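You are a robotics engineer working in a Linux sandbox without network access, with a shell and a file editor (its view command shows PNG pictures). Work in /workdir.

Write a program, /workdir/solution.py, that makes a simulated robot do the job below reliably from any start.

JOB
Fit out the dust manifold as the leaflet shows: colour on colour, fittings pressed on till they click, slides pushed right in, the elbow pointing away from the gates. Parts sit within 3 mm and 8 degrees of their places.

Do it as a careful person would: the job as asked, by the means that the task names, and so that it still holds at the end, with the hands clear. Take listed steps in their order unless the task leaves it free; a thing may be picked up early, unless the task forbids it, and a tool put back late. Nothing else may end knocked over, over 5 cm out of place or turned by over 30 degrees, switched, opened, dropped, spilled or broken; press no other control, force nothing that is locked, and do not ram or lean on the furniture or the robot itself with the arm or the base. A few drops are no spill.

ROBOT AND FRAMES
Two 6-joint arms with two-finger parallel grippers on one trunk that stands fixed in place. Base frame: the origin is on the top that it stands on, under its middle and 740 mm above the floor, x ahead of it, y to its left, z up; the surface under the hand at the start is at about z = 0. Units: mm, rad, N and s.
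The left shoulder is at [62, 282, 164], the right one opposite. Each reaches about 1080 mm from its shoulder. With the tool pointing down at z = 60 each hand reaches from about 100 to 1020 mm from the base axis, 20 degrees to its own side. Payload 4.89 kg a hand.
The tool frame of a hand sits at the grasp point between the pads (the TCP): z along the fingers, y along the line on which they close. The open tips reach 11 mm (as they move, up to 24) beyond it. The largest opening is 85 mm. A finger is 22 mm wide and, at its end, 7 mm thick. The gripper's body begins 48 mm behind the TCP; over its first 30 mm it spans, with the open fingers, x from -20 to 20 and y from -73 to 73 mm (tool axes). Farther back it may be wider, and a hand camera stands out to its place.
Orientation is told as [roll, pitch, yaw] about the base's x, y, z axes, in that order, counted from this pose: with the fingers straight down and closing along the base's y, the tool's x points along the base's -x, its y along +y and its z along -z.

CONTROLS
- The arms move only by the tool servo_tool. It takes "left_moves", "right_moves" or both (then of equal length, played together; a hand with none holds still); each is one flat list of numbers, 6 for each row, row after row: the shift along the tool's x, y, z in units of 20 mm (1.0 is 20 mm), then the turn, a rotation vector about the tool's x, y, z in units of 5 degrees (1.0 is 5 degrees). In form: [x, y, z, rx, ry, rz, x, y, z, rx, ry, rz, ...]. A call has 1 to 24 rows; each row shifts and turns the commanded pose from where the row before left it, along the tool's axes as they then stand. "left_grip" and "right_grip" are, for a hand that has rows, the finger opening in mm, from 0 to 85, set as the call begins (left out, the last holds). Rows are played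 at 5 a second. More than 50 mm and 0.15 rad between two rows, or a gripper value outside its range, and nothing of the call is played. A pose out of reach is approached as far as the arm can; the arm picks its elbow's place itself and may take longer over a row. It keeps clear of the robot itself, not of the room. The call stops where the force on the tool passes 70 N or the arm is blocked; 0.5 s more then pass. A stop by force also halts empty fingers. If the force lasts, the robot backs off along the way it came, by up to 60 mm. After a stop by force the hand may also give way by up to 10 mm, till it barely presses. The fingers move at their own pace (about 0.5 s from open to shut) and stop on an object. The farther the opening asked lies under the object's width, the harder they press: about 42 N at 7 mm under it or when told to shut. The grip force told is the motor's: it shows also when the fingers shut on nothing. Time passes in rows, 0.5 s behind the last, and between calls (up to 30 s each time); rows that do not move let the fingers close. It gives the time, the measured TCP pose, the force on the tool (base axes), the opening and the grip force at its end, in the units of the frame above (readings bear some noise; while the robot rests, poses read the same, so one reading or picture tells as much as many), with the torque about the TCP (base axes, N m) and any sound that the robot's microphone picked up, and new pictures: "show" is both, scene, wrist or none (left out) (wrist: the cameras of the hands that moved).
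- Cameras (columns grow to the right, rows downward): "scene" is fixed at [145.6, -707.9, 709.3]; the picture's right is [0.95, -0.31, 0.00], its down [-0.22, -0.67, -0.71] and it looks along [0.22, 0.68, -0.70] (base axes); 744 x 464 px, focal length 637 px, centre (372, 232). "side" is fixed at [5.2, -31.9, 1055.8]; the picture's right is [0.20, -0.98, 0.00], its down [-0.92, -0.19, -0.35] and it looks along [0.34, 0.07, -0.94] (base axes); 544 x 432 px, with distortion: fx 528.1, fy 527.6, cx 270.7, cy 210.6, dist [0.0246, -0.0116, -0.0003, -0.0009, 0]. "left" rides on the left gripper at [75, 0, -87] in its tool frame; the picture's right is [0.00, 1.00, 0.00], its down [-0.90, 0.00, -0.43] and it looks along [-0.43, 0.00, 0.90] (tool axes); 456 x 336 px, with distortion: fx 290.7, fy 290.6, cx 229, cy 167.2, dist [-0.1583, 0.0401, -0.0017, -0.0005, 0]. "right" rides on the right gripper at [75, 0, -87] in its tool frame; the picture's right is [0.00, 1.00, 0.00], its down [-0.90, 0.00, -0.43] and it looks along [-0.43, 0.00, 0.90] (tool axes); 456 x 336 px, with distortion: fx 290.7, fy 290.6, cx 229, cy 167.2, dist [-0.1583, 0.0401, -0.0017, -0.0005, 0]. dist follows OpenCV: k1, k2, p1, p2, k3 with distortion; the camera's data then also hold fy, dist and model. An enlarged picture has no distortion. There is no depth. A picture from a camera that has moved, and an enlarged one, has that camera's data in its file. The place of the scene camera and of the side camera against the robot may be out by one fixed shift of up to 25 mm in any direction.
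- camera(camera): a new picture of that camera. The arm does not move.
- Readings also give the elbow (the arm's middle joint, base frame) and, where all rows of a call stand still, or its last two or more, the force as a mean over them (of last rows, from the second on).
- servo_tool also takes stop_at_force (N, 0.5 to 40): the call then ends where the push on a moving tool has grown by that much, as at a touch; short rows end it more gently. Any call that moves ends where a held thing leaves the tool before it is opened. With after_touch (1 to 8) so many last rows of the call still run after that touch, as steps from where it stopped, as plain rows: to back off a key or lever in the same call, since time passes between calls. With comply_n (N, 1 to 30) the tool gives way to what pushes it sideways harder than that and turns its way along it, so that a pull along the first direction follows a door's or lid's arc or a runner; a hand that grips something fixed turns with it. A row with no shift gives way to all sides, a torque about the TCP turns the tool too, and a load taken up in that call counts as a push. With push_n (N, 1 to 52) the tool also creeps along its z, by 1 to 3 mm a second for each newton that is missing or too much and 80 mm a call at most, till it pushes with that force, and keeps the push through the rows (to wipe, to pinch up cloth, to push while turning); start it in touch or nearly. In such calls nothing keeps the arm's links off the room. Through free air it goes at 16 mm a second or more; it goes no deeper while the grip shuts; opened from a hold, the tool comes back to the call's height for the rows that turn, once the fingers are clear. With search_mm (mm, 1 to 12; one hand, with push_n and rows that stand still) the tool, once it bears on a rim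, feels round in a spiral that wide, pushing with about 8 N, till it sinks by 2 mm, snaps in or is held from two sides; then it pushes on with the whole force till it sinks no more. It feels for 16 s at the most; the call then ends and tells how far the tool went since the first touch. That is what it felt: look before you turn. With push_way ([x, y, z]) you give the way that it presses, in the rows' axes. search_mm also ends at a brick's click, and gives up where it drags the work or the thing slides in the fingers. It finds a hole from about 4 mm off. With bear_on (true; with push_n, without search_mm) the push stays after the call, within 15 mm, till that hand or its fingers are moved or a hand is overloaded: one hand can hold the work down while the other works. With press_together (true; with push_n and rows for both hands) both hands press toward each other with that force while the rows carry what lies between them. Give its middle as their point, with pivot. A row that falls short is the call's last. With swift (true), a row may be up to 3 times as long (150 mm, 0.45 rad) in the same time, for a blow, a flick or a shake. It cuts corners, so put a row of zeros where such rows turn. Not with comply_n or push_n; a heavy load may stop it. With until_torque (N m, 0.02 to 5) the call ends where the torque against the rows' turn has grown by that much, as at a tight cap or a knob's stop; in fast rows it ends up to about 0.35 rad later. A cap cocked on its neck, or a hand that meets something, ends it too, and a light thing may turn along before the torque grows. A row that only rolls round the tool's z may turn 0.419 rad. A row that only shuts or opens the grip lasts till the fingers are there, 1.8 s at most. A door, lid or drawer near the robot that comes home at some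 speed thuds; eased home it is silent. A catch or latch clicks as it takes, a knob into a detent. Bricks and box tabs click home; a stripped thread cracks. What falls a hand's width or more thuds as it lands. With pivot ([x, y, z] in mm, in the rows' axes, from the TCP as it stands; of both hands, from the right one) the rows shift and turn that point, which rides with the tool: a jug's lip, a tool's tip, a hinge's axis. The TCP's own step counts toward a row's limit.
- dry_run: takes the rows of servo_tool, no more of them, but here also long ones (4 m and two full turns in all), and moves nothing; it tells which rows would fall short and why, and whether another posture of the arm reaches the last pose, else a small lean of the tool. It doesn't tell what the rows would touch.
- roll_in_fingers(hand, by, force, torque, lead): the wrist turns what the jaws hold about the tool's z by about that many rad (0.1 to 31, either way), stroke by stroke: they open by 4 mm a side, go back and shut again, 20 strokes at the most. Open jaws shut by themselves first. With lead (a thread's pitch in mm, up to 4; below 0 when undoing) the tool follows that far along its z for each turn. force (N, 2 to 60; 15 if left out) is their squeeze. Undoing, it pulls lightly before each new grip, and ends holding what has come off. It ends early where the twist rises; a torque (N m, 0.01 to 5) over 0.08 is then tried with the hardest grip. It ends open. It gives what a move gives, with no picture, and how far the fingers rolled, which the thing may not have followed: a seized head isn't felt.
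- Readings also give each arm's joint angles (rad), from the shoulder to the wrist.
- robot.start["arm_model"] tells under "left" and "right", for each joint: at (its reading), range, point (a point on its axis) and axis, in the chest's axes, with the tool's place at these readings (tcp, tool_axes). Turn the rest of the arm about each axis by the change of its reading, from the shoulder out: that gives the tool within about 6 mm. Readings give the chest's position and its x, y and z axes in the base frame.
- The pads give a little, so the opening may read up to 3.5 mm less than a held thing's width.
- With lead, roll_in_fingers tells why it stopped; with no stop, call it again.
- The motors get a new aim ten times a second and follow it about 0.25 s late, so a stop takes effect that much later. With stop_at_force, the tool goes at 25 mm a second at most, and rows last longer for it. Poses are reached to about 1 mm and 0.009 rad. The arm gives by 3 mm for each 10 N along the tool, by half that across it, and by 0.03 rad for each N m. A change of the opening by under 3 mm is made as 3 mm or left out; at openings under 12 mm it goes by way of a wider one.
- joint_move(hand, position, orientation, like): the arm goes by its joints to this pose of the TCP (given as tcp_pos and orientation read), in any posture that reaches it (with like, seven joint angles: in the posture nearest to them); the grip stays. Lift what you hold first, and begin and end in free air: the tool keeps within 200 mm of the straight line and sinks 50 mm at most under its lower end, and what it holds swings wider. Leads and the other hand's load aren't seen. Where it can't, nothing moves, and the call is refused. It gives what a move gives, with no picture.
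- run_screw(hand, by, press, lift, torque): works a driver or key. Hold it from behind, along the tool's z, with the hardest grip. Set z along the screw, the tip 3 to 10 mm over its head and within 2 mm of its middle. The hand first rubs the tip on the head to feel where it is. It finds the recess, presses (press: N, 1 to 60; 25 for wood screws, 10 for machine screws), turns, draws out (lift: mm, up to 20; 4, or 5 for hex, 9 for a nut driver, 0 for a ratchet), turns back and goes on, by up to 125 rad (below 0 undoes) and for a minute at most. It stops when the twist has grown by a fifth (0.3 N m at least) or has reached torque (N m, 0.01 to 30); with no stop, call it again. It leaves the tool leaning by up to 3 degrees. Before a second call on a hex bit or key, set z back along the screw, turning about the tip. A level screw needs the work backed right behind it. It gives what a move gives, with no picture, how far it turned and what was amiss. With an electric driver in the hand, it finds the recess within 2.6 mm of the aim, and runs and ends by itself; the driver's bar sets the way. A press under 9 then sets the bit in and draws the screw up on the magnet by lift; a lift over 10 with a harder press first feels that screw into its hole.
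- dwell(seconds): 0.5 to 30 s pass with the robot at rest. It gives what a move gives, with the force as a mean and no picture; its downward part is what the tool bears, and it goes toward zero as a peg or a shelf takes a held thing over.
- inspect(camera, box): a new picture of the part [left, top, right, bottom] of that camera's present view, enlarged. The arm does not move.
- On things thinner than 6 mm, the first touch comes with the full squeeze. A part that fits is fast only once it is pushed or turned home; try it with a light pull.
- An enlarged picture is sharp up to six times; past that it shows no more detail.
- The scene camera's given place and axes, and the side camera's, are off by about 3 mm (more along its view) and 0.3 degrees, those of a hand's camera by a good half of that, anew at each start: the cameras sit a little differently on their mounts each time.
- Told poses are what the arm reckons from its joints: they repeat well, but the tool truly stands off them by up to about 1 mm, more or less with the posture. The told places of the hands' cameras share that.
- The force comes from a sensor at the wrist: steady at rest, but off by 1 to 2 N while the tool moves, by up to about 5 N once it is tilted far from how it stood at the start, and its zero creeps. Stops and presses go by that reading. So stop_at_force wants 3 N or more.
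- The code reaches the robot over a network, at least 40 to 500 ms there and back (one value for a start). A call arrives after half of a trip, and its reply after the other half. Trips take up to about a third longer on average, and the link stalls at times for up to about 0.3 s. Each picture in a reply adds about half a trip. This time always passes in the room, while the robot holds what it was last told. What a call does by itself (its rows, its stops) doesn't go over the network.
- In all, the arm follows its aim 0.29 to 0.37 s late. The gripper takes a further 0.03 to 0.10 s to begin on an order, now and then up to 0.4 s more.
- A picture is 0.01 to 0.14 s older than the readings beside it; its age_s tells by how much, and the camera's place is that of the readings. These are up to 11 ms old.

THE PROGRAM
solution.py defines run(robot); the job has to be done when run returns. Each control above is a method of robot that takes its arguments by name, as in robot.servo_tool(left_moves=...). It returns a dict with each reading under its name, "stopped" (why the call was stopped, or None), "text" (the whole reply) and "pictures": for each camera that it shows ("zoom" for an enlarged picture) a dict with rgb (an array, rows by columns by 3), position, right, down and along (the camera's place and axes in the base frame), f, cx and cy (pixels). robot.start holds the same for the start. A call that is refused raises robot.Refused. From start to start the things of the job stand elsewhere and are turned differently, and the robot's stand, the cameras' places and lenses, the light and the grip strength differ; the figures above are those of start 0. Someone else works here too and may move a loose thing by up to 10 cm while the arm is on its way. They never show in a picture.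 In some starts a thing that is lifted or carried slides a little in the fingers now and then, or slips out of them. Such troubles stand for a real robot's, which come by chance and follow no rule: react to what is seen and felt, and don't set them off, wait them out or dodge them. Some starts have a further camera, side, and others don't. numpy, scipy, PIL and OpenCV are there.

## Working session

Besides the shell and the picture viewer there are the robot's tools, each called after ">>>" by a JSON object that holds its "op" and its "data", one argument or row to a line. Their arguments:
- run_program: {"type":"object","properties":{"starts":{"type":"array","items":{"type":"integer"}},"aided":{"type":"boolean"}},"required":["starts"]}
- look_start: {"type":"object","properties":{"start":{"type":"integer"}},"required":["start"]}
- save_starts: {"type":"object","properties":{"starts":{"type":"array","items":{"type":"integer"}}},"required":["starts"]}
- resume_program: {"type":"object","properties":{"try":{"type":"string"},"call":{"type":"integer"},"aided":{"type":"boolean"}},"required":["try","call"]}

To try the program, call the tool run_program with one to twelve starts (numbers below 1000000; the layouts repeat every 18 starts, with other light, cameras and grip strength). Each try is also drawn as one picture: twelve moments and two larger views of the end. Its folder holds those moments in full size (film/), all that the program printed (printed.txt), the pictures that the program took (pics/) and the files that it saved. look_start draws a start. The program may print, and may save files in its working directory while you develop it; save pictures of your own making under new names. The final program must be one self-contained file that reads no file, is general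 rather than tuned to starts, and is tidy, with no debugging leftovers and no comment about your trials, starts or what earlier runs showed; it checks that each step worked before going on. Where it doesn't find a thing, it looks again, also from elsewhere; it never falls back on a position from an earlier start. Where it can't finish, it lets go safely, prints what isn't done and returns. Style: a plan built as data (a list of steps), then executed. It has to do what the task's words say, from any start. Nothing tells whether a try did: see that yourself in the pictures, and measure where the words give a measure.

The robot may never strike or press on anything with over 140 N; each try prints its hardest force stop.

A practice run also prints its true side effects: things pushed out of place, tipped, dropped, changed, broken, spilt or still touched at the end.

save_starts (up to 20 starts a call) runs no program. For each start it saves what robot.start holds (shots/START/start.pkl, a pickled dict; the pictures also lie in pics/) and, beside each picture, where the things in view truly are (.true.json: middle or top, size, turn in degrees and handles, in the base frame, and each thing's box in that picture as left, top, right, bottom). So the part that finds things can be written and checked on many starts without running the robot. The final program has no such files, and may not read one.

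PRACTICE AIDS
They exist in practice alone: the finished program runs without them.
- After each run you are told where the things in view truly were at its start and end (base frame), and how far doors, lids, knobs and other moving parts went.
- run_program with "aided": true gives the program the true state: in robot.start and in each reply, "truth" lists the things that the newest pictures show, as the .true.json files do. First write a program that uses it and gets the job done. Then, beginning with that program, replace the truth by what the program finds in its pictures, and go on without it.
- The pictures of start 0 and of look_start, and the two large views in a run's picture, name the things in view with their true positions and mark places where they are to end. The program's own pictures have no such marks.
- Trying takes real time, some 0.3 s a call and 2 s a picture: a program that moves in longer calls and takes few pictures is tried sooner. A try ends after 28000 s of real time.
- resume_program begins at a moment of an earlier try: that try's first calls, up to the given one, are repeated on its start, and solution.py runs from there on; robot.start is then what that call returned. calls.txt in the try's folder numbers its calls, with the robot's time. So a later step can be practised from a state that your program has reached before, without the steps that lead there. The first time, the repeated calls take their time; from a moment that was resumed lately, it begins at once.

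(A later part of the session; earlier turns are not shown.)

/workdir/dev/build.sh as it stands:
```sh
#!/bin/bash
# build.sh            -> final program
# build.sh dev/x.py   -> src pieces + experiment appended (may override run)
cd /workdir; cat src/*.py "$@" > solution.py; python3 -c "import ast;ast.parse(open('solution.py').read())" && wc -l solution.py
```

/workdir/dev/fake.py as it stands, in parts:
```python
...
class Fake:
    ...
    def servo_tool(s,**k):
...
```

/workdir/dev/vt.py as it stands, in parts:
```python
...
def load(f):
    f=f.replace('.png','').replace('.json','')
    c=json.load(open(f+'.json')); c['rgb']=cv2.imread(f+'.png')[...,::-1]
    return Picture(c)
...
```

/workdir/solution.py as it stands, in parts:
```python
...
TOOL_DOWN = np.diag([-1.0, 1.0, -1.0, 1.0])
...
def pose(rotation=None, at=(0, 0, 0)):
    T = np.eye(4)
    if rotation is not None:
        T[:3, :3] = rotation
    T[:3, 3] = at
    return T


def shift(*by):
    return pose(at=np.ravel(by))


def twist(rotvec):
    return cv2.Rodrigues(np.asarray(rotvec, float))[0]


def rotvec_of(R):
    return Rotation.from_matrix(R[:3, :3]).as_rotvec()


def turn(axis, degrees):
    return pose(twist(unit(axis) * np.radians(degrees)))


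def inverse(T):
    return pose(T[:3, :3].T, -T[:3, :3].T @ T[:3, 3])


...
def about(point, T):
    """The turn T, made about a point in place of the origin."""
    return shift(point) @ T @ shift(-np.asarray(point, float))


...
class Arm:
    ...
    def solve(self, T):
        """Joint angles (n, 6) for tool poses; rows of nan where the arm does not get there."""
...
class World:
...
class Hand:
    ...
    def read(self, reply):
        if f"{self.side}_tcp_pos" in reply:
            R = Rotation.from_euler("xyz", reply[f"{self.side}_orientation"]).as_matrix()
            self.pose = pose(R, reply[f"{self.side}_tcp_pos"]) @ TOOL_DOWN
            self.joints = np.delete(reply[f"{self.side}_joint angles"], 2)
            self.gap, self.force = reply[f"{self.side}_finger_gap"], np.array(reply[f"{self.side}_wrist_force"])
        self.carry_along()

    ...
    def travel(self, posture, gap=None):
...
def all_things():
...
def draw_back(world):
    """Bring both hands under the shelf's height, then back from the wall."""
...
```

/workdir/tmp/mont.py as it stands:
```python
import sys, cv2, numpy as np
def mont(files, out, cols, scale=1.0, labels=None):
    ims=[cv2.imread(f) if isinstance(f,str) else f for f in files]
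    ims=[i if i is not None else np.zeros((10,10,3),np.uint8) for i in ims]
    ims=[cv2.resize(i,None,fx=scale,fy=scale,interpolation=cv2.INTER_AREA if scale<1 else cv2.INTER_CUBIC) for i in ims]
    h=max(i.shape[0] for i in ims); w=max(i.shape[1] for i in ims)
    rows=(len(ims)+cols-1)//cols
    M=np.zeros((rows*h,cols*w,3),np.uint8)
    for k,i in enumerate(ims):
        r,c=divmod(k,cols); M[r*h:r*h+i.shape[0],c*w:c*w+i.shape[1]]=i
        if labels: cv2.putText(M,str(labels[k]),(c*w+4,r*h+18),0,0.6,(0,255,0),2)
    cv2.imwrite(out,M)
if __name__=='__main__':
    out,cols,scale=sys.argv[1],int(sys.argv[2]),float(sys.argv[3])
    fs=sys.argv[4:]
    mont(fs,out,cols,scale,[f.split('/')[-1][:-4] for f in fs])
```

```bash
cd /workdir && cp solution.py dev/sol_run019.py && cat > dev/e11.py <<'E'

import pickle
def run(robot):
    world = World(robot, all_things()); draw_back(world)
    hand = world.right; out = []
    world.left.travel(world.left.rests[1])
    T0 = shift(290, 60, 215) @ turn(Z, 150) @ turn(Y, 15) @ TOOL_DOWN
    hand.travel(hand.arm.solve(T0)[0])
    robot.dwell(seconds=1); hand.read(robot.dwell(seconds=1))
    C = hand.pose.copy(); rng = np.random.default_rng(1)
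    def go(d, r=(0, 0, 0), n=1, **k):
        nonlocal C
        rows = []
        for _ in range(n):
            G = shift(np.array(d) / n) @ about(C[:3, 3], pose(twist(np.radians(r) / n))) @ C; s = inverse(C) @ G; C = G
            rows += list(np.r_[s[:3, 3] / 20, np.degrees(rotvec_of(s)) / 5])
        rep = robot.servo_tool(right_moves=[float(v) for v in rows], **k); hand.read(rep); a = hand.pose.copy(); qa = hand.joints.copy()
        hand.read(robot.dwell(seconds=0.6))
        out.append(dict(d=d, r=r, n=n, k=k, C=C.copy(), a=a, b=hand.pose.copy(), qa=qa, q=hand.joints.copy()))
    for axis in (X, Y, Z):
        for s in (0, .5, .5, .5, .5, 2, -.5, -.5, -.5, -.5, -2, 8, -8): go(axis * s)
    for axis in (X, Z):
        for s in (.2, .2, .2, .2, -.2, -.2, -.2, -.2): go((0, 0, 0), axis * s)
    for _ in range(14): go(rng.normal(size=3) * 3)
    for _ in range(3):
        go((10, -5, 0), n=6, stop_at_force=10); go((-10, 5, 0), n=2)
    pickle.dump(out, open('out.pkl', 'wb'))
E
dev/build.sh dev/e11.py && tail -3 solution.py
```

```text
1941 solution.py
    for _ in range(3):
        go((10, -5, 0), n=6, stop_at_force=10); go((-10, 5, 0), n=2)
    pickle.dump(out, open('out.pkl', 'wb'))
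```

>>> {"op": "run_program", "data": {
  "starts": [34]
}}

```text
start 34: the program ran to its end; ended at 210 s after 156 calls; force stops 0; side effects: none; picture: runs/020_start34/film.png
truly, at the start (base frame, mm): manifold base middle [364.0, -15.0, 37.0], turned -118.0 degrees; gate slide middle [283.0, -252.0, 29.0], turned -97.0 degrees; gate slide middle [385.0, -239.0, 26.0], turned -63.0 degrees; gate slide middle [503.0, -267.0, 19.0], turned 3.0 degrees; red blast gate middle [375.0, 225.0, 29.0], turned -90.0 degrees; red hose cuff middle [461.0, 379.0, 30.0], turned -17.0 degrees; yellow blast gate middle [463.0, 225.0, 29.0], turned -90.0 degrees; yellow hose cuff middle [123.0, 185.0, 25.0], turned -51.0 degrees; blue blast gate middle [285.0, 247.0, 29.0], turned 95.0 degrees; blue hose cuff middle [300.0, 346.0, 34.0], turned 85.0 degrees; outlet elbow middle [453.0, -367.0, 30.0], turned -55.0 degrees; blanking cap middle [273.0, -341.0, 18.0], turned -97.0 degrees; blanking cap middle [363.0, -323.0, 18.0], turned 101.0 degrees; slide board middle [365.0, -307.0, 9.0], turned -97.0 degrees; gate board middle [375.0, 270.0, 5.0], turned -90.0 degrees; leaflet middle [648.0, 19.0, 133.0], turned -93.0 degrees
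truly, at the end (base frame, mm): manifold base middle [364.0, -15.0, 37.0], turned -118.0 degrees; gate slide middle [283.0, -252.0, 29.0], turned -97.0 degrees; gate slide middle [385.0, -239.0, 26.0], turned -63.0 degrees; gate slide middle [503.0, -267.0, 19.0], turned 3.0 degrees; red blast gate middle [375.0, 225.0, 29.0], turned -90.0 degrees; red hose cuff middle [461.0, 379.0, 30.0], turned -17.0 degrees; yellow blast gate middle [463.0, 225.0, 29.0], turned -90.0 degrees; yellow hose cuff middle [123.0, 185.0, 25.0], turned -51.0 degrees; blue blast gate middle [285.0, 247.0, 29.0], turned 95.0 degrees; blue hose cuff middle [300.0, 346.0, 34.0], turned 85.0 degrees; outlet elbow middle [453.0, -367.0, 30.0], turned -55.0 degrees; blanking cap middle [273.0, -341.0, 18.0], turned -97.0 degrees; blanking cap middle [363.0, -323.0, 18.0], turned 101.0 degrees; gate board middle [375.0, 270.0, 5.0], turned -90.0 degrees; leaflet middle [648.0, 19.0, 133.0], turned -93.0 degrees; slide board middle [365.0, -307.0, 9.0], turned -97.0 degrees
```

```bash
cd /workdir && cp dev/sol_run019.py solution.py; export OMP_NUM_THREADS=1 OPENBLAS_NUM_THREADS=1; python - <<'E'
import sys; sys.path.insert(0,'dev')
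from vt import *
np.set_printoptions(suppress=True,precision=1,linewidth=200,sign=' ',floatmode='fixed')
D=pickle.load(open('runs/020_start34/out.pkl','rb')); q0=D[0]['q']
for e in D:
    f=lambda T:(T[:3,3]-e['C'][:3,3], 1000*rotvec_of(T@inverse(e['C'])))
    print(np.array(e['d'],float),np.array(e['r'],float),e['k'] and 'S' or '','err',*f(e['a']),'settle',(e['b']-e['a'])[:3,3].round(1), np.round(1000*(e['q']-q0)).astype(int))
E
```

```text
[ 0.0  0.0  0.0] [ 0.0  0.0  0.0]  err [ 0.0  0.0  0.0] [ 0.0  0.0  0.0] settle [ 0.0  0.0  0.0] [ 0  0  0  0  0  0]
[ 0.5  0.0  0.0] [ 0.0  0.0  0.0]  err [-0.5  0.0  0.0] [ 0.0  0.0  0.0] settle [ 0.0  0.0  0.0] [ 0  0  0  0  0  0]
[ 0.5  0.0  0.0] [ 0.0  0.0  0.0]  err [-1.0  0.0  0.0] [ 0.0  0.0  0.0] settle [ 0.0  0.0  0.0] [ 0  0  0  0  0  0]
[ 0.5  0.0  0.0] [ 0.0  0.0  0.0]  err [-0.7  0.7  0.0] [ 0.0  0.0  0.0] settle [ 0.0  0.0  0.0] [-2  1 -2  0  0  0]
[ 0.5  0.0  0.0] [ 0.0  0.0  0.0]  err [-0.7 -0.3 -0.1] [ 0.0  0.0  0.0] settle [ 0.0  0.0  0.1] [-4  0  0  0  0 -4]
[ 2.0  0.0  0.0] [ 0.0  0.0  0.0]  err [-0.4  0.3  0.1] [ 1.0  1.7 -0.0] settle [ 0.0  0.0 -0.1] [-7  3 -4  0  0 -6]
[-0.5 -0.0 -0.0] [ 0.0  0.0  0.0]  err [-0.8 -0.3  0.2] [ 0.0  0.0  0.0] settle [ 0.0  0.0  0.0] [-5  1  0  0  0 -6]
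[-0.5 -0.0 -0.0] [ 0.0  0.0  0.0]  err [-0.6  0.5 -0.1] [ 0.0  0.0  0.0] settle [ 0.0  0.0  0.0] [-4  3 -2  0  0 -4]
[-0.5 -0.0 -0.0] [ 0.0  0.0  0.0]  err [-0.1  0.5 -0.1] [ 0.0  0.0  0.0] settle [ 0.0  0.0  0.0] [-4  3 -2  0  0 -4]
[-0.5 -0.0 -0.0] [ 0.0  0.0  0.0]  err [-0.7  0.0  0.1] [ 0.0  0.0  0.0] settle [ 0.0  0.0  0.0] [-4  1  0  0  0 -4]
[-2.0 -0.0 -0.0] [ 0.0  0.0  0.0]  err [-0.1  0.1 -0.1] [ 0.0  0.0  0.0] settle [ 0.0  0.0  0.0] [ 0  0  0  0  0  0]
[ 8.0  0.0  0.0] [ 0.0  0.0  0.0]  err [-0.3  0.5  0.1] [ 0.2  2.2 -0.3] settle [ 0.0  0.0  0.0] [-12   7  -7   1   0 -13]
[-8.0 -0.0 -0.0] [ 0.0  0.0  0.0]  err [-0.2  0.1  0.0] [ 0.0  0.0  0.0] settle [ 0.0  0.0  0.0] [ 0  0  2  0  0  0]
[ 0.0  0.0  0.0] [ 0.0  0.0  0.0]  err [-0.2  0.1  0.1] [ 0.0  0.0  0.0] settle [ 0.0  0.0 -0.1] [ 0  0  2  0  0  0]
[ 0.0  0.5  0.0] [ 0.0  0.0  0.0]  err [-0.8  0.4 -0.1] [ 0.0  0.0  0.0] settle [ 0.0  0.0 -0.1] [ 2  1  0 -2  0  1]
[ 0.0  0.5  0.0] [ 0.0  0.0  0.0]  err [-0.8 -0.1 -0.2] [ 0.0  0.0  0.0] settle [ 0.0  0.0  0.0] [ 2  1  0 -2  0  1]
[ 0.0  0.5  0.0] [ 0.0  0.0  0.0]  err [-0.8 -0.6 -0.2] [ 0.0  0.0  0.0] settle [ 0.0  0.0  0.0] [ 2  1  0 -2  0  1]
[ 0.0  0.5  0.0] [ 0.0  0.0  0.0]  err [-0.7  0.6 -0.3] [ 0.0  0.0  0.0] settle [ 0.0  0.0  0.0] [ 3  5 -5 -2  0  3]
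[ 0.0  2.0  0.0] [ 0.0  0.0  0.0]  err [-0.2  0.0 -0.2] [-0.8  0.5 -0.3] settle [ 0.0  0.0  0.1] [ 3  8 -9 -4  0  3]
[-0.0 -0.5 -0.0] [ 0.0  0.0  0.0]  err [-0.2  0.5 -0.1] [ 0.0  0.0  0.0] settle [ 0.0  0.0  0.0] [ 3  8 -9 -4  0  5]
[-0.0 -0.5 -0.0] [ 0.0  0.0  0.0]  err [-1.0  0.2 -0.2] [ 0.0  0.0  0.0] settle [ 0.0  0.0  0.0] [ 5  7 -5 -4  0  5]
[-0.0 -0.5 -0.0] [ 0.0  0.0  0.0]  err [-0.6 -0.2  0.1] [ 0.0  0.0  0.0] settle [ 0.0  0.0  0.0] [ 2  5 -5 -2  0  3]
[-0.0 -0.5 -0.0] [ 0.0  0.0  0.0]  err [-0.6  0.3  0.1] [ 0.0  0.0  0.0] settle [ 0.0  0.0  0.0] [ 2  5 -5 -2  0  3]
[-0.0 -2.0 -0.0] [ 0.0  0.0  0.0]  err [-0.1  0.4 -0.4] [ 0.0  0.0  0.0] settle [ 0.0 -0.1  0.1] [ 0  0  0  0  0  0]
[ 0.0  8.0  0.0] [ 0.0  0.0  0.0]  err [-0.4  0.2 -0.3] [-0.8  0.5 -0.3] settle [ 0.1 -0.1  0.2] [  9  17 -19  -6   0   8]
[-0.0 -8.0 -0.0] [ 0.0  0.0  0.0]  err [-0.8 -0.1  0.0] [ 1.0  1.7 -0.0] settle [-0.1  0.0 -0.1] [ 0  0  2  0  0  1]
[ 0.0  0.0  0.0] [ 0.0  0.0  0.0]  err [-0.9 -0.1 -0.1] [ 0.0  0.0  0.0] settle [ 0.0  0.0  0.1] [ 0  0  2  0  0  1]
[ 0.0  0.0  0.5] [ 0.0  0.0  0.0]  err [-0.6  0.1  0.2] [ 0.0  0.0  0.0] settle [ 0.0  0.0  0.0] [ 0 -2  0 -4  0  1]
[ 0.0  0.0  0.5] [ 0.0  0.0  0.0]  err [-0.6  0.1 -0.3] [ 0.0  0.0  0.0] settle [ 0.0  0.0  0.0] [ 0 -2  0 -4  0  1]
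[ 0.0  0.0  0.5] [ 0.0  0.0  0.0]  err [-0.9 -0.1  0.4] [ 0.0  0.0  0.0] settle [ 0.0  0.0  0.0] [ 0 -2 -2 -6  0  1]
[ 0.0  0.0  0.5] [ 0.0  0.0  0.0]  err [-0.9 -0.1 -0.1] [ 0.0  0.0  0.0] settle [ 0.0  0.0  0.0] [ 0 -2 -2 -6  0  1]
[ 0.0  0.0  2.0] [ 0.0  0.0  0.0]  err [-0.7  0.0  0.0] [ 0.0  0.0  0.0] settle [ 0.0  0.0  0.0] [  0  -4  -5 -11   0   1]
[-0.0 -0.0 -0.5] [ 0.0  0.0  0.0]  err [-0.7  0.0  0.5] [ 0.0  0.0  0.0] settle [ 0.0  0.0  0.0] [  0  -4  -5 -11   0   1]
[-0.0 -0.0 -0.5] [ 0.0  0.0  0.0]  err [-0.6  0.0 -0.1] [ 0.0  0.0  0.0] settle [ 0.0  0.0  0.1] [ 0 -4 -4 -9  0  1]
[-0.0 -0.0 -0.5] [ 0.0  0.0  0.0]  err [-0.6  0.0  0.5] [ 0.0  0.0  0.0] settle [ 0.0  0.0 -0.1] [ 0 -4 -4 -9  0  1]
[-0.0 -0.0 -0.5] [ 0.0  0.0  0.0]  err [-0.7 -0.1  0.0] [ 0.0  0.0  0.0] settle [ 0.0  0.0  0.0] [ 0 -2 -2 -6  0  0]
[-0.0 -0.0 -2.0] [ 0.0  0.0  0.0]  err [-0.8  0.1  0.0] [ 0.0  0.0  0.0] settle [ 0.0  0.0  0.1] [ 0  0  2  0  0  0]
[ 0.0  0.0  8.0] [ 0.0  0.0  0.0]  err [-0.9 -0.3  0.4] [ 0.0  0.0  0.0] settle [ 0.0  0.0  0.0] [  0  -7 -12 -23   0   0]
[-0.0 -0.0 -8.0] [ 0.0  0.0  0.0]  err [-0.6 -0.1  0.6] [-0.8  0.5 -0.3] settle [ 0.0  0.0  0.0] [ 0 -2  0 -2  0  0]
[ 0.0  0.0  0.0] [ 0.2  0.0  0.0]  err [-0.6 -0.1  0.6] [-3.5 -0.0 -0.0] settle [ 0.0  0.0  0.0] [ 0 -2  0 -2  0  0]
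[ 0.0  0.0  0.0] [ 0.2  0.0  0.0]  err [-0.6 -0.1  0.6] [-7.0  0.0 -0.0] settle [ 0.0  0.0  0.0] [ 0 -2  0 -2  0  0]
[ 0.0  0.0  0.0] [ 0.2  0.0  0.0]  err [-0.6 -0.1  0.6] [-10.5   0.0  -0.0] settle [ 0.0  0.0  0.0] [ 0 -2  0 -2  0  0]
[ 0.0  0.0  0.0] [ 0.2  0.0  0.0]  err [-0.6  0.0  0.2] [-0.6 -2.0 -0.7] settle [ 0.0 -0.1  0.1] [-2 -7 10 13 -5 -2]
[ 0.0  0.0  0.0] [-0.2 -0.0 -0.0]  err [-0.6 -0.1  0.3] [ 1.2 -1.0 -1.2] settle [ 0.0  0.0  0.0] [-2 -7 10 13 -5 -2]
[ 0.0  0.0  0.0] [-0.2 -0.0 -0.0]  err [-0.5  0.0  0.4] [-6.6 -1.3  0.3] settle [-0.1  0.0 -0.1] [ 0  0  0 -2  0  1]
[ 0.0  0.0  0.0] [-0.2 -0.0 -0.0]  err [-0.6  0.0  0.3] [-3.2 -1.3  0.3] settle [ 0.0  0.0  0.0] [ 0  0  0 -2  0  1]
[ 0.0  0.0  0.0] [-0.2 -0.0 -0.0]  err [-0.6  0.0  0.3] [ 0.3 -1.3  0.3] settle [ 0.0  0.0  0.0] [ 0  0  0 -2  0  1]
[ 0.0  0.0  0.0] [ 0.0  0.0  0.2]  err [-0.6  0.0  0.3] [ 0.3 -1.3 -3.2] settle [ 0.0  0.0  0.0] [ 0  0  0 -2  0  1]
[ 0.0  0.0  0.0] [ 0.0  0.0  0.2]  err [-0.6  0.0  0.3] [ 0.3 -1.3 -6.7] settle [ 0.0  0.0  0.0] [ 0  0  0 -2  0  1]
[ 0.0  0.0  0.0] [ 0.0  0.0  0.2]  err [-0.6  0.0  0.2] [-0.0 -0.0 -1.5] settle [ 0.0  0.0  0.0] [ 0 -2  3  1  0 -9]
[ 0.0  0.0  0.0] [ 0.0  0.0  0.2]  err [-0.6  0.0  0.2] [-0.0 -0.0 -5.0] settle [ 0.0  0.0  0.0] [ 0 -2  3  1  0 -9]
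[ 0.0  0.0  0.0] [-0.0 -0.0 -0.2]  err [-0.6  0.0  0.2] [-0.0 -0.0 -1.5] settle [ 0.0  0.0  0.0] [ 0 -2  3  1  0 -9]
[ 0.0  0.0  0.0] [-0.0 -0.0 -0.2]  err [-0.6  0.0  0.2] [-0.0 -0.0  2.0] settle [ 0.0  0.0  0.0] [ 0 -2  3  1  0 -9]
[ 0.0  0.0  0.0] [-0.0 -0.0 -0.2]  err [-0.6  0.0  0.2] [ 0.8 -0.5 -3.2] settle [ 0.0  0.0  0.0] [ 0  0  0 -2  0  1]
[ 0.0  0.0  0.0] [-0.0 -0.0 -0.2]  err [-0.6  0.0  0.2] [ 0.8 -0.5  0.3] settle [ 0.0  0.0  0.0] [ 0  0  0 -2  0  1]
[ 1.0  2.5  1.0] [ 0.0  0.0  0.0]  err [-0.5 -0.4  0.4] [ 0.8 -0.5  0.3] settle [ 0.0  0.0  0.0] [ 2  3 -7 -6  0  1]
[-3.9  2.7  1.3] [ 0.0  0.0  0.0]  err [-0.6  0.4 -0.0] [ 0.8 -0.5  0.3] settle [ 0.1  0.0  0.1] [ 10   8 -14 -13   0  12]
[-1.6  1.7  1.1] [ 0.0  0.0  0.0]  err [-0.3  0.4 -0.1] [ 0.8 -0.5  0.3] settle [ 0.1 -0.1  0.0] [ 14  10 -19 -16   0  15]
[ 0.9  0.1  1.6] [ 0.0  0.0  0.0]  err [-0.9  0.2  0.4] [ 0.8 -0.5  0.3] settle [ 0.0  0.0 -0.2] [ 14   8 -23 -21   0  15]
[-2.2 -0.5 -1.4] [ 0.0  0.0  0.0]  err [-1.0  0.4  0.6] [ 0.8 -0.5  0.3] settle [ 0.0  0.0  0.0] [ 17   7 -19 -20   0  17]
[ 1.8  0.1 -0.9] [ 0.0  0.0  0.0]  err [-0.1  0.6  0.4] [ 0.8 -0.5  0.3] settle [-0.1  0.0  0.0] [ 14  10 -19 -16   0  14]
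[-2.3 -0.8  0.0] [ 0.0  0.0  0.0]  err [-1.3  0.5  0.3] [ 0.8 -0.5  0.3] settle [ 0.2  0.0  0.0] [ 17   5 -14 -16   0  19]
[-0.8  3.9  3.0] [ 0.0  0.0  0.0]  err [-0.4  0.5  0.4] [-0.8  0.5 -0.3] settle [ 0.0 -0.1  0.0] [ 21  10 -30 -27   0  22]
[-8.1 -5.7 -0.5] [ 0.0  0.0  0.0]  err [ 0.1  0.1 -0.6] [ 0.8 -0.5  0.3] settle [-0.1  0.1  0.0] [ 28  -7  -7 -23   2  29]
[-1.3  0.6  0.7] [ 0.0  0.0  0.0]  err [-1.0  0.6 -0.0] [ 0.8 -0.5  0.3] settle [ 0.0  0.1  0.0] [ 33  -7 -11 -27   2  35]
[ 6.4 -3.3 -1.1] [ 0.0  0.0  0.0]  err [-1.2  0.4  0.2] [ 1.8  1.3  0.3] settle [ 0.0 -0.1  0.0] [ 19  -9  -4 -20   0  21]
[ 6.1  1.9  2.0] [ 0.0  0.0  0.0]  err [-0.6  0.4  0.0] [ 0.2  2.2 -0.3] settle [-0.1 -0.1  0.0] [ 10  -2 -18 -23   0  12]
[-1.5 -4.9  0.5] [ 0.0  0.0  0.0]  err [-0.8  0.3  0.6] [ 0.8 -0.5  0.3] settle [ 0.0  0.0 -0.2] [  9 -14  -4 -23   0   8]
[ 0.3 -3.7 -2.0] [ 0.0  0.0  0.0]  err [-0.9  0.1  0.2] [ 1.8  1.3  0.3] settle [ 0.0  0.1  0.0] [  3 -21   9 -14   0   5]
[10.0 -5.0  0.0] [ 0.0  0.0  0.0] S err [-1.2  0.6  0.1] [ 0.8 -0.5  0.3] settle [-0.1  0.0  0.0] [-18 -23  14  -6   0 -18]
[-10.0   5.0   0.0] [ 0.0  0.0  0.0]  err [-1.1  0.1  0.1] [ 0.8 -0.5  0.3] settle [ 0.2  0.1  0.0] [  3 -21  10 -14   0   3]
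[10.0 -5.0  0.0] [ 0.0  0.0  0.0] S err [-1.1  0.4 -0.3] [ 0.8 -0.5  0.3] settle [-0.1  0.0  0.0] [-18 -23  14  -6   0 -18]
[-10.0   5.0   0.0] [ 0.0  0.0  0.0]  err [-0.7  0.3 -0.2] [ 0.8 -0.5  0.3] settle [-0.1 -0.1  0.0] [  3 -20  10 -13   0   5]
[10.0 -5.0  0.0] [ 0.0  0.0  0.0] S err [-0.9  0.5 -0.5] [ 0.8 -0.5  0.3] settle [-0.1  0.1  0.0] [-18 -23  14  -6   0 -18]
[-10.0   5.0   0.0] [ 0.0  0.0  0.0]  err [-0.6  0.2 -0.4] [ 0.8 -0.5  0.3] settle [ 0.0 -0.1  0.0] [  3 -20  10 -13   0   3]
```

```bash
cd /workdir
cat > dev/e12.py <<'E'

import pickle
def run(robot):
    def P(r): return pose(Rotation.from_euler('xyz', r['right_orientation']).as_matrix(), r['right_tcp_pos']) @ TOOL_DOWN
    C = P(robot.dwell(seconds=0.5)); S = C.copy(); A = turn(Z, -118.5)[:3, :3]; way = A[:, 1]; out = []
    def go(Ts, **k):
        nonlocal C
        rows = []
        for G in Ts:
            s = inverse(C) @ G; C = G; rows += list(np.r_[s[:3, 3] / 20, np.degrees(rotvec_of(s)) / 5])
        r = robot.servo_tool(right_moves=[float(v) for v in rows], **k)
        if r['stopped']: C = P(r)
        return r
    offs = [(x, 0) for x in np.arange(-3, 3.1, .4)] + [(0, z) for z in np.arange(-4, 4.1, .5)] + [(x, 0) for x in np.arange(-2.8, 3.1, .4)]
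    for x, z in offs:
        T = shift(A @ (x, 0, z)) @ S
        r0 = go([T]); r = go([shift(way * d) @ T for d in np.arange(1.5, 12.1, 1.5)], stop_at_force=3.5)
        out.append((x, z, A.T @ (P(r0) - S)[:3, 3], A.T @ (P(r) - S)[:3, 3], A.T @ r['right_wrist_force'], r['stopped'], r['right_orientation'], r['text']))
        if not r['stopped']: go([shift(way * d) @ T for d in (8, 4, 0)])
    pickle.dump(out, open('out.pkl', 'wb'))
E
dev/build.sh dev/e12.py; sed -n 335,339p runs/019_start34/calls.txt | cut -c1-150
```

```text
1934 solution.py
335 603.6 s inspect
336 605.0 s servo_tool
337 606.1 s servo_tool
338 608.4 s servo_tool
339 611.3 s servo_tool
```

>>> {"op": "resume_program", "data": {
  "try": "019_start34",
  "call": 337
}}

```text
start 34: the program ran to its end; ended at 781 s after 110 calls; force stops 0; side effects: duct slide1 is still touched; picture: runs/021_start34/film.png
truly, at the start (base frame, mm): manifold base middle [364.0, -15.0, 37.0], turned -118.0 degrees; gate slide middle [283.0, -252.0, 29.0], turned -97.0 degrees; gate slide middle [385.0, -239.0, 26.0], turned -63.0 degrees; gate slide middle [503.0, -267.0, 19.0], turned 3.0 degrees; red blast gate middle [375.0, 225.0, 29.0], turned -90.0 degrees; red hose cuff middle [461.0, 379.0, 30.0], turned -17.0 degrees; yellow blast gate middle [463.0, 225.0, 29.0], turned -90.0 degrees; yellow hose cuff middle [123.0, 185.0, 25.0], turned -51.0 degrees; blue blast gate middle [285.0, 247.0, 29.0], turned 95.0 degrees; blue hose cuff middle [300.0, 346.0, 34.0], turned 85.0 degrees; outlet elbow middle [453.0, -367.0, 30.0], turned -55.0 degrees; blanking cap middle [273.0, -341.0, 18.0], turned -97.0 degrees; blanking cap middle [363.0, -323.0, 18.0], turned 101.0 degrees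; slide board middle [365.0, -307.0, 9.0], turned -97.0 degrees; gate board middle [375.0, 270.0, 5.0], turned -90.0 degrees; leaflet middle [648.0, 19.0, 133.0], turned -93.0 degrees
truly, at the end (base frame, mm): manifold base middle [365.0, -15.0, 37.0], turned -119.0 degrees; gate slide middle [283.0, -252.0, 29.0], turned -97.0 degrees; gate slide middle [321.0, 108.0, 90.0], turned -119.0 degrees; gate slide middle [503.0, -267.0, 19.0], turned 3.0 degrees; red blast gate middle [377.0, 81.0, 82.0], turned -119.0 degrees; red hose cuff middle [461.0, 379.0, 30.0], turned -17.0 degrees; yellow blast gate middle [334.0, 2.0, 82.0], turned -119.0 degrees; yellow hose cuff middle [123.0, 185.0, 25.0], turned -51.0 degrees; blue blast gate middle [291.0, -77.0, 82.0], turned -119.0 degrees; blue hose cuff middle [300.0, 346.0, 34.0], turned 85.0 degrees; outlet elbow middle [416.0, -43.0, 96.0], turned -118.0 degrees; blanking cap middle [365.0, -117.0, 71.0], turned -56.0 degrees; blanking cap middle [451.0, 41.0, 71.0], turned 117.0 degrees; gate board middle [375.0, 270.0, 5.0], turned -90.0 degrees; leaflet middle [648.0, 19.0, 133.0], turned -93.0 degrees; slide board middle [365.0, -307.0, 9.0], turned -97.0 degrees
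```

```bash
cd /workdir && cp dev/sol_run019.py solution.py; python - <<'E'
import pickle,numpy as np
np.set_printoptions(suppress=True,precision=1,linewidth=200,sign=' ',floatmode='fixed')
D=pickle.load(open('runs/021_start34/out.pkl','rb'))
for x,z,a,b,F,s,o,t in D: print(f'{x:5.1f} {z:5.1f}',a,b,F,'STOP '+s[11:17] if s else 'in',o)
print(D[0][-1][-700:])
E
```

```text
 -3.0   0.0 [-2.7 -1.0 -0.3] [-2.8  3.5  0.1] [ 0.2 -1.8 -0.9] STOP row 5  [-0.005, 0.26, 2.641]
 -2.6   0.0 [-2.3 -0.1 -0.2] [-2.4  3.2 -0.3] [ 0.7 -1.1 -1.0] STOP row 6  [-0.005, 0.26, 2.641]
 -2.2   0.0 [-2.9  0.3  0.7] [-2.5  3.4  0.5] [ 1.2 -1.2 -1.4] STOP row 5  [-0.005, 0.26, 2.641]
 -1.8   0.0 [-1.6  0.0  0.2] [-1.6 11.1 -0.5] [ 2.9 -2.0 -0.4] in [0.002, 0.267, 2.629]
 -1.4   0.0 [-2.1 -0.5 -0.8] [-1.7  4.8 -0.6] [ 1.8  0.1 -1.1] STOP row 6  [0.0, 0.27, 2.63]
 -1.0   0.0 [-0.3 -0.4  0.1] [-0.6  5.3  0.2] [ 1.8  0.5  0.2] STOP row 6  [-0.007, 0.256, 2.64]
 -0.6   0.0 [-0.7  0.4  0.4] [-0.5  5.4  0.1] [ 0.3  0.1 -1.4] STOP row 6  [-0.004, 0.262, 2.643]
 -0.2   0.0 [-0.2 -0.5 -0.1] [-0.3  4.3 -0.5] [ 0.9 -0.9 -0.1] STOP row 5  [-0.004, 0.262, 2.643]
  0.2   0.0 [-0.1  0.4  0.3] [ 0.1  5.2  0.0] [ 0.2  0.2 -0.5] STOP row 6  [-0.003, 0.262, 2.634]
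  0.6   0.0 [ 1.2  0.1 -0.6] [ 0.7  6.9  0.0] [ 0.9 -0.6 -0.7] STOP row 7  [-0.012, 0.267, 2.641]
  1.0   0.0 [ 0.4 -0.3 -0.1] [ 0.6  4.5 -0.4] [-0.2 -1.1 -1.8] STOP row 6  [-0.004, 0.259, 2.637]
  1.4   0.0 [ 1.8 -0.3  0.3] [ 1.9  3.4 -0.2] [ 0.4 -1.2 -1.0] STOP row 5  [-0.004, 0.259, 2.635]
  1.8   0.0 [ 1.5  0.4  0.8] [ 0.8  4.4  0.3] [ 0.1 -0.8 -1.3] STOP row 6  [0.0, 0.265, 2.648]
  2.2   0.0 [ 3.3 -0.0  0.1] [ 3.2  3.4 -0.1] [ 0.6 -1.7 -1.4] STOP row 5  [-0.012, 0.26, 2.636]
  2.6   0.0 [ 2.4  0.0 -0.1] [ 2.8  3.2 -0.1] [ 1.6 -1.1 -1.8] STOP row 5  [0.0, 0.264, 2.637]
  3.0   0.0 [ 2.8  0.5  0.2] [ 3.2  3.4 -0.2] [ 0.8 -1.9 -1.5] STOP row 5  [-0.009, 0.26, 2.643]
  0.0  -4.0 [-0.3  0.1 -3.6] [-0.3  3.1 -4.0] [ 1.1 -1.1 -1.3] STOP row 5  [-0.005, 0.265, 2.635]
  0.0  -3.5 [-0.1 -0.5 -3.1] [ 0.2  3.4 -3.3] [ 0.9 -0.1 -1.5] STOP row 5  [-0.005, 0.262, 2.637]
  0.0  -3.0 [-0.4  0.1 -3.5] [ 0.1  3.4 -3.1] [ 1.2 -0.8 -1.5] STOP row 5  [-0.005, 0.262, 2.637]
  0.0  -2.5 [-0.5  0.2 -2.1] [-0.2  3.4 -2.5] [ 0.6 -2.1 -0.7] STOP row 5  [-0.005, 0.26, 2.644]
  0.0  -2.0 [ 0.1 -0.2 -2.6] [-0.1  3.6 -2.2] [ 0.4 -0.7 -2.0] STOP row 5  [-0.005, 0.26, 2.637]
  0.0  -1.5 [ 0.1 -0.0 -1.1] [ 0.1  3.6 -1.6] [ 0.5 -1.3 -1.2] STOP row 5  [-0.005, 0.26, 2.637]
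  0.0  -1.0 [ 0.1 -0.0 -0.7] [-0.2 11.2 -0.3] [-0.1 -0.0 -1.0] in [0.0, 0.269, 2.637]
  0.0  -0.5 [-0.0  0.1 -0.9] [ 0.2  4.3 -0.8] [ 0.2 -0.4 -0.8] STOP row 6  [-0.003, 0.265, 2.646]
  0.0   0.0 [ 0.0 -0.2  0.2] [-0.2 11.4  0.0] [ 0.8 -0.8 -1.2] in [-0.003, 0.265, 2.637]
  0.0   0.5 [-0.1 -0.3 -0.2] [-0.2 11.4  0.0] [ 0.4 -0.3 -1.4] in [-0.003, 0.263, 2.637]
  0.0   1.0 [-0.6 -1.1  0.9] [-0.1 10.3  0.1] [ 1.3 -0.0 -1.8] in [-0.003, 0.263, 2.637]
  0.0   1.5 [-0.5 -1.1  0.9] [ 0.1  9.8  0.6] [-0.2 -0.5 -1.2] in [-0.005, 0.263, 2.637]
  0.0   2.0 [ 0.1 -1.7  0.3] [-0.2  9.3  0.3] [ 0.5  0.3 -1.1] in [-0.005, 0.263, 2.637]
  0.0   2.5 [-0.6 -2.3  1.1] [-0.3  8.6  0.2] [ 0.4  0.2 -1.5] in [-0.005, 0.263, 2.637]
  0.0   3.0 [-0.5 -2.5  0.8] [-0.3  9.0  0.6] [ 0.3 -0.2 -1.5] in [-0.003, 0.263, 2.637]
  0.0   3.5 [-0.3 -2.6  1.3] [-0.3  7.8  0.9] [ 0.3 -1.0 -2.8] in [-0.003, 0.26, 2.637]
  0.0   4.0 [-0.3 -3.4  1.9] [-0.5  7.8  1.1] [ 0.6 -1.1 -3.5] in [-0.003, 0.26, 2.637]
 -2.8   0.0 [-3.4 -4.1 -2.8] [-3.2  3.3 -2.8] [ 0.7 -1.2 -1.4] STOP row 8  [-0.005, 0.264, 2.637]
 -2.4   0.0 [-2.1  0.7  0.1] [-2.1  3.2 -0.3] [ 0.6 -0.8 -1.4] STOP row 5  [-0.004, 0.264, 2.637]
 -2.0   0.0 [-2.3  0.0  0.4] [-1.9  3.9  0.2] [ 0.6 -0.8 -1.3] STOP row 6  [-0.009, 0.257, 2.635]
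 -1.6   0.0 [-1.3 -0.0  0.1] [-1.5  3.6 -0.1] [ 0.6 -1.1 -1.7] STOP row 5  [-0.005, 0.263, 2.646]
 -1.2   0.0 [-1.0  0.0 -0.4] [-1.3  4.9 -0.3] [ 1.1 -1.0 -0.8] STOP row 6  [-0.005, 0.264, 2.637]
 -0.8   0.0 [-1.3  0.1  0.5] [-0.9 11.2  0.0] [ 0.9 -0.6 -0.6] in [-0.005, 0.264, 2.637]
 -0.4   0.0 [-1.1 -0.9 -0.3] [-0.6 10.7 -0.2] [ 0.8  0.1 -0.4] in [-0.005, 0.264, 2.637]
 -0.0   0.0 [-0.5 -1.1 -0.1] [-0.5  5.5 -0.2] [ 1.1 -0.7 -0.3] STOP row 7  [-0.005, 0.264, 2.637]
  0.4   0.0 [ 0.6 -0.6 -0.5] [ 0.5  4.9 -0.5] [ 0.2 -0.7 -0.9] STOP row 6  [-0.005, 0.264, 2.639]
  0.8   0.0 [ 0.5 -0.2  0.3] [ 0.8  4.6  0.3] [ 0.5 -1.1 -1.4] STOP row 6  [-0.002, 0.251, 2.641]
  1.2   0.0 [ 1.6  0.2 -0.1] [ 0.6  4.8 -0.2] [-0.2 -0.1 -1.3] STOP row 6  [-0.007, 0.264, 2.64]
  1.6   0.0 [ 2.2  0.4 -0.4] [ 2.3  3.5 -0.2] [ 0.7 -1.0 -0.6] STOP row 5  [-0.005, 0.263, 2.639]
  2.0   0.0 [ 1.7  0.1 -0.2] [ 2.4  3.7 -0.6] [ 1.2 -0.9 -0.9] STOP row 5  [-0.005, 0.262, 2.639]
  2.4   0.0 [ 1.7  0.6  0.2] [ 2.5  3.5 -0.3] [ 0.6 -0.9 -1.4] STOP row 5  [-0.005, 0.262, 2.639]
  2.8   0.0 [ 1.8  0.5  0.7] [ 2.9  3.4  0.2] [ 1.4 -1.1 -1.8] STOP row 5  [-0.005, 0.263, 2.639]
-0.279, 0.0, 2.028, 1.752, 1.566, -0.009]
left_elbow: [88.2, 306.0, 573.1]
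right_tcp_pos: [292.0, 129.9, 110.5]
right_orientation: [-0.005, 0.26, 2.641]
right_wrist_force: [-1.7, 0.7, -0.9]
right_torque: [0.01, -0.13, 0.06]
right_finger_gap: 28.1
right_grip_force: 35.5
right_joint angles: [1.051, 0.391, 0.0, 1.758, 2.157, 1.831, -1.592]
right_elbow: [133.9, -275.9, 557.1]
right joints allow a turn about the tool's z of: [4.538, -1.396]
chest position: [0.2, -0.1, 164.1]
chest axes: [[1.0, 0.0, 0.0], [0.0, 1.0, 0.0], [0.0, 0.0, 1.0]]
stopped in row 5 (right hand): the force on the tool changed by as much as was asked; the commanded pose now lies on the row's line, as far along as the tool got
```

```bash
cd /workdir && cat > dev/e12.py <<'E'

import pickle
def run(robot):
    def P(r): return pose(Rotation.from_euler('xyz', r['right_orientation']).as_matrix(), r['right_tcp_pos']) @ TOOL_DOWN
    C = P(robot.dwell(seconds=0.5)); S = C.copy(); A = turn(Z, -118.5)[:3, :3]; way = A[:, 1]; out = []
    def go(Ts, **k):
        nonlocal C
        rows = []
        for G in Ts:
            s = inverse(C) @ G; C = G; rows += list(np.r_[s[:3, 3] / 20, np.degrees(rotvec_of(s)) / 5])
        r = robot.servo_tool(right_moves=[float(v) for v in rows], **k)
        C = P(r)
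        return r
    pw = (way @ S[:3, :3]).tolist()
    for mode in 'ABCD':
      for x, z in [(x, 0) for x in np.arange(-2, 2.1, .5)] + [(0, -1.8), (0, -1.2), (0, 1.5), (0, 2.2), (.8, -.8), (-.8, 1.2)]:
        T = shift(A @ (x, 0, z)) @ S
        r0 = go([T]); idle = np.array(r0['right_wrist_force']); T = C.copy()
        if mode == 'A': r = go([shift(way * d) @ T for d in np.arange(1.2, 12.1, 1.2)], stop_at_force=6, comply_n=1.5)
        if mode == 'B': r = go([T] * 12, push_n=float(5 - idle @ way), push_way=pw, comply_n=1.5)
        if mode == 'C': r = go([T] * 12, push_n=float(5.5 - idle @ way), push_way=pw)
        if mode == 'D': r = go([shift(way * d) @ T for d in np.arange(1.2, 12.1, 1.2)], stop_at_force=6)
        d = (A.T @ (P(r) - S)[:3, 3])[1]
        out.append((mode, x, z, A.T @ (P(r0) - S)[:3, 3], A.T @ (P(r) - S)[:3, 3], A.T @ r['right_wrist_force'], r['stopped'], r['right_orientation'], r['t'] - r0['t'], r['text']))
        E = C.copy(); go([shift(-way * k) @ E for k in np.linspace(0, d, 6)[1:]])
    pickle.dump(out, open('out.pkl', 'wb'))
E
dev/build.sh dev/e12.py
```

```text
1940 solution.py
```

>>> {"op": "resume_program", "data": {
  "try": "019_start34",
  "call": 337
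}}

```text
start 34: the program ran to its end; ended at 967 s after 181 calls; force stops 0; side effects: duct slide1 is still touched; picture: runs/022_start34/film.png
truly, at the start (base frame, mm): manifold base middle [364.0, -15.0, 37.0], turned -118.0 degrees; gate slide middle [283.0, -252.0, 29.0], turned -97.0 degrees; gate slide middle [385.0, -239.0, 26.0], turned -63.0 degrees; gate slide middle [503.0, -267.0, 19.0], turned 3.0 degrees; red blast gate middle [375.0, 225.0, 29.0], turned -90.0 degrees; red hose cuff middle [461.0, 379.0, 30.0], turned -17.0 degrees; yellow blast gate middle [463.0, 225.0, 29.0], turned -90.0 degrees; yellow hose cuff middle [123.0, 185.0, 25.0], turned -51.0 degrees; blue blast gate middle [285.0, 247.0, 29.0], turned 95.0 degrees; blue hose cuff middle [300.0, 346.0, 34.0], turned 85.0 degrees; outlet elbow middle [453.0, -367.0, 30.0], turned -55.0 degrees; blanking cap middle [273.0, -341.0, 18.0], turned -97.0 degrees; blanking cap middle [363.0, -323.0, 18.0], turned 101.0 degrees; slide board middle [365.0, -307.0, 9.0], turned -97.0 degrees; gate board middle [375.0, 270.0, 5.0], turned -90.0 degrees; leaflet middle [648.0, 19.0, 133.0], turned -93.0 degrees
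truly, at the end (base frame, mm): manifold base middle [367.0, -16.0, 37.0], turned -119.0 degrees; gate slide middle [283.0, -252.0, 29.0], turned -97.0 degrees; gate slide middle [320.0, 112.0, 91.0], turned -119.0 degrees; gate slide middle [503.0, -267.0, 19.0], turned 3.0 degrees; red blast gate middle [379.0, 80.0, 82.0], turned -119.0 degrees; red hose cuff middle [461.0, 379.0, 30.0], turned -17.0 degrees; yellow blast gate middle [336.0, 1.0, 82.0], turned -119.0 degrees; yellow hose cuff middle [123.0, 185.0, 25.0], turned -51.0 degrees; blue blast gate middle [292.0, -77.0, 82.0], turned -119.0 degrees; blue hose cuff middle [300.0, 346.0, 34.0], turned 85.0 degrees; outlet elbow middle [418.0, -44.0, 96.0], turned -119.0 degrees; blanking cap middle [365.0, -118.0, 71.0], turned -57.0 degrees; blanking cap middle [453.0, 39.0, 71.0], turned 117.0 degrees; gate board middle [375.0, 270.0, 5.0], turned -90.0 degrees; leaflet middle [648.0, 19.0, 133.0], turned -93.0 degrees
```

```bash
cd /workdir && cp dev/sol_run019.py solution.py; python - <<'E'
import pickle,numpy as np
np.set_printoptions(suppress=True,precision=1,linewidth=200,sign=' ',floatmode='fixed')
D=pickle.load(open('runs/022_start34/out.pkl','rb'))
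for m,x,z,a,b,F,s,o,dt,t in D: print(m,a[[0,2]],b,F,'STOP' if s else '',o,round(dt,1))
E
```

```text
A [-1.4 -0.2] [-1.8  3.8  0.7] [ 0.4 -1.0 -1.4] STOP [-0.005, 0.257, 2.643] 2.2
A [-1.5  0.4] [-1.8  4.5  0.5] [ 1.0  0.2 -0.5] STOP [-0.005, 0.25, 2.648] 2.2
A [-0.5 -0.2] [-0.4 11.9  0.3] [ 0.7 -0.3 -1.1]  [-0.002, 0.256, 2.639] 3.1
A [ 0.2  1.1] [-0.2 11.7  0.0] [ 0.7 -0.5 -0.8]  [-0.005, 0.267, 2.639] 2.9
A [-0.3  0.3] [-0.3 12.1  0.7] [ 0.5 -0.1 -0.5]  [0.002, 0.263, 2.642] 2.9
A [ 0.3  0.0] [-0.2 12.2  0.1] [ 0.4  0.2 -1.8]  [-0.009, 0.26, 2.637] 2.9
A [ 1.0  0.1] [ 1.2  5.0  0.5] [ 1.0 -0.5 -1.8] STOP [-0.005, 0.26, 2.637] 2.2
A [ 1.9 -0.1] [ 1.7  5.2  0.9] [ 0.7 -0.7 -1.8] STOP [-0.007, 0.255, 2.636] 2.5
A [ 1.9  0.7] [ 1.8  5.4  1.1] [ 1.1 -0.4 -1.4] STOP [-0.003, 0.257, 2.635] 2.4
A [-0.1 -1.9] [ 0.4  5.1 -2.8] [ 0.2 -1.0 -0.5] STOP [-0.005, 0.264, 2.639] 2.2
A [ 0.0 -2.1] [ 0.3  5.5 -1.6] [ 0.4 -1.2 -1.4] STOP [-0.005, 0.256, 2.637] 2.3
A [ 0.6  2.0] [-0.3  7.1  1.5] [ 0.1  0.7 -2.3] STOP [-0.002, 0.258, 2.642] 2.6
A [ 0.2  1.6] [-0.0 13.1  2.1] [-0.3 -0.9 -2.7]  [-0.005, 0.246, 2.644] 2.9
A [ 1.7 -0.6] [ 1.2  5.6 -0.7] [ 1.7 -0.8 -1.5] STOP [-0.009, 0.253, 2.639] 2.3
A [-1.2  0.6] [-0.1 12.6  0.9] [ 0.2 -0.4 -3.1]  [-0.007, 0.265, 2.643] 3.0
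B [-1.8 -0.6] [-1.0 12.2  0.2] [ 0.6 -0.3 -0.9]  [0.002, 0.262, 2.642] 3.3
B [-1.5  0.5] [-2.0 13.5  0.3] [ 1.3 -0.9 -1.5]  [0.002, 0.264, 2.632] 3.3
B [-1.4  0.2] [-1.1 14.6  0.2] [ 0.3 -0.1 -0.8]  [0.001, 0.264, 2.641] 3.3
B [-0.1 -0.4] [-0.4 12.5  0.0] [ 0.6 -0.3 -1.1]  [-0.005, 0.267, 2.639] 3.3
B [-0.3 -0.6] [-0.2 11.6 -0.2] [-0.9 -0.8 -1.0]  [-0.007, 0.267, 2.641] 3.3
B [-0.1 -0.3] [-0.2 10.7  0.1] [ 0.2 -0.7 -1.5]  [-0.007, 0.267, 2.641] 3.3
B [ 1.1  0.7] [ 0.0  7.3  0.8] [-0.9 -4.9 -0.2]  [-0.012, 0.255, 2.641] 3.3
B [ 0.9  0.6] [ 1.5  6.0  1.0] [ 0.8 -5.8 -0.3]  [-0.009, 0.251, 2.629] 3.3
B [ 1.2  0.4] [ 1.3  5.8  0.6] [-1.2 -5.8 -0.3]  [0.002, 0.257, 2.636] 3.3
B [ 0.3 -1.9] [-0.5  5.7 -1.3] [ 1.3 -5.0 -0.2]  [-0.002, 0.264, 2.632] 3.3
B [-0.6 -1.8] [-0.9  5.8 -1.1] [ 0.7 -3.7  0.0]  [0.007, 0.253, 2.637] 3.3
B [ 0.2  1.8] [ 0.1  9.8  0.9] [-1.7 -1.8 -1.5]  [-0.01, 0.262, 2.639] 3.3
B [ 0.2  2.5] [-0.3  8.9  1.0] [ 0.4 -0.6 -1.4]  [-0.007, 0.263, 2.641] 3.4
B [ 1.0 -0.4] [ 0.9  5.2 -0.8] [-0.2 -3.5 -1.5]  [-0.013, 0.272, 2.634] 3.3
B [-0.9  2.1] [-1.4 10.5  1.5] [ 0.5 -0.1 -1.0]  [-0.002, 0.26, 2.637] 3.2
C [-2.1 -0.6] [-1.8 13.5  0.5] [ 2.5 -1.3 -0.5]  [0.0, 0.26, 2.634] 3.3
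C [-1.9  0.1] [-2.0  6.1  0.0] [ 0.7 -6.3 -0.5]  [-0.008, 0.259, 2.648] 3.3
C [-0.9 -0.5] [-0.9 17.8  0.0] [ 0.1 -0.3 -0.7]  [-0.004, 0.266, 2.641] 3.3
C [-0.1 -0.1] [-0.3 17.3  0.0] [-0.0 -0.4 -0.8]  [-0.004, 0.266, 2.641] 3.3
C [-0.1  0.0] [-0.5  7.2  0.8] [-1.3 -4.7  0.9]  [-0.01, 0.255, 2.632] 3.3
C [ 0.4  0.1] [ 0.7  5.6  0.2] [ 2.0 -4.4 -1.4]  [-0.004, 0.26, 2.637] 3.3
C [ 0.9 -0.1] [ 0.5  5.7  0.7] [ 1.8 -4.3 -1.3]  [-0.002, 0.253, 2.632] 3.3
C [ 1.1  0.1] [ 1.3  5.6  0.6] [ 0.6 -5.7 -0.1]  [-0.007, 0.258, 2.639] 3.2
C [ 1.8 -0.2] [ 2.1  6.0 -0.3] [-0.2 -5.9 -1.0]  [-0.009, 0.25, 2.637] 3.4
C [ 0.3 -1.7] [-0.3  6.2 -2.0] [ 0.4 -5.7 -0.4]  [0.0, 0.253, 2.635] 3.3
C [ 0.3 -0.6] [-0.0  5.9 -0.7] [ 0.6 -6.4 -0.7]  [-0.005, 0.257, 2.639] 3.3
C [-0.4  2.1] [-0.6 12.3  1.3] [ 0.2 -1.0 -1.2]  [-0.002, 0.258, 2.643] 3.3
C [ 0.1  2.2] [  0.1  12.9   1.7] [-1.4 -2.5 -3.2]  [-0.009, 0.255, 2.644] 3.3
C [ 1.3 -0.6] [ 0.8  5.9 -0.6] [ 0.8 -5.5 -0.5]  [-0.003, 0.253, 2.637] 3.3
C [-1.1  1.5] [-0.5 14.9  1.4] [ 0.5 -0.7 -2.4]  [-0.007, 0.26, 2.644] 3.3
D [-1.8 -0.1] [-1.7 11.9  0.2] [ 0.9 -1.6  1.5]  [-0.007, 0.269, 2.635] 2.8
D [-1.7 -0.2] [-1.8 12.9  0.6] [ 0.3 -0.9 -0.4]  [0.0, 0.26, 2.637] 2.9
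D [-1.3  0.1] [-1.0 11.7  0.7] [ 0.5  0.1 -0.9]  [-0.007, 0.262, 2.642] 2.9
D [-1.0  0.6] [-0.6 12.6  0.5] [ 1.2 -0.1  0.1]  [-0.007, 0.264, 2.642] 2.9
D [-0.4  0.4] [-0.6  8.0  0.4] [-0.8  1.2  0.9] STOP [0.0, 0.262, 2.639] 2.9
D [ 0.3 -0.3] [-0.3  7.6  0.6] [ 0.0 -0.1  0.2] STOP [-0.009, 0.258, 2.636] 2.8
D [ 0.8  0.3] [ 1.2  5.7 -0.5] [ 0.3 -2.1 -0.6] STOP [-0.004, 0.265, 2.635] 2.4
D [ 1.6  0.3] [ 1.4  5.9  0.2] [ 0.6 -0.0 -1.7] STOP [-0.009, 0.248, 2.644] 2.6
D [ 1.4  1.0] [ 2.0  6.3  1.4] [ 1.1 -1.2 -1.1] STOP [-0.009, 0.263, 2.636] 2.5
D [ 0.9 -2.4] [ 0.2  6.6 -1.9] [ 0.9 -0.6 -0.8] STOP [0.0, 0.255, 2.636] 2.8
D [-0.2 -1.2] [ 0.2  6.0 -0.8] [ 1.1 -0.8 -1.3] STOP [-0.005, 0.263, 2.644] 2.6
D [-0.4  1.9] [-0.5 12.2  1.4] [-2.4 -0.6 -1.3]  [-0.007, 0.264, 2.639] 2.9
D [-0.2  2.1] [-0.4 12.1  2.2] [-0.1 -0.7 -3.5]  [-0.007, 0.251, 2.645] 2.9
D [ 1.4 -0.8] [ 1.3  6.3 -0.4] [ 0.8 -1.0 -0.8] STOP [-0.005, 0.263, 2.635] 2.6
D [-0.3  1.2] [-0.7 11.2  1.3] [ 0.1 -0.5 -1.5]  [-0.005, 0.263, 2.635] 2.9
```

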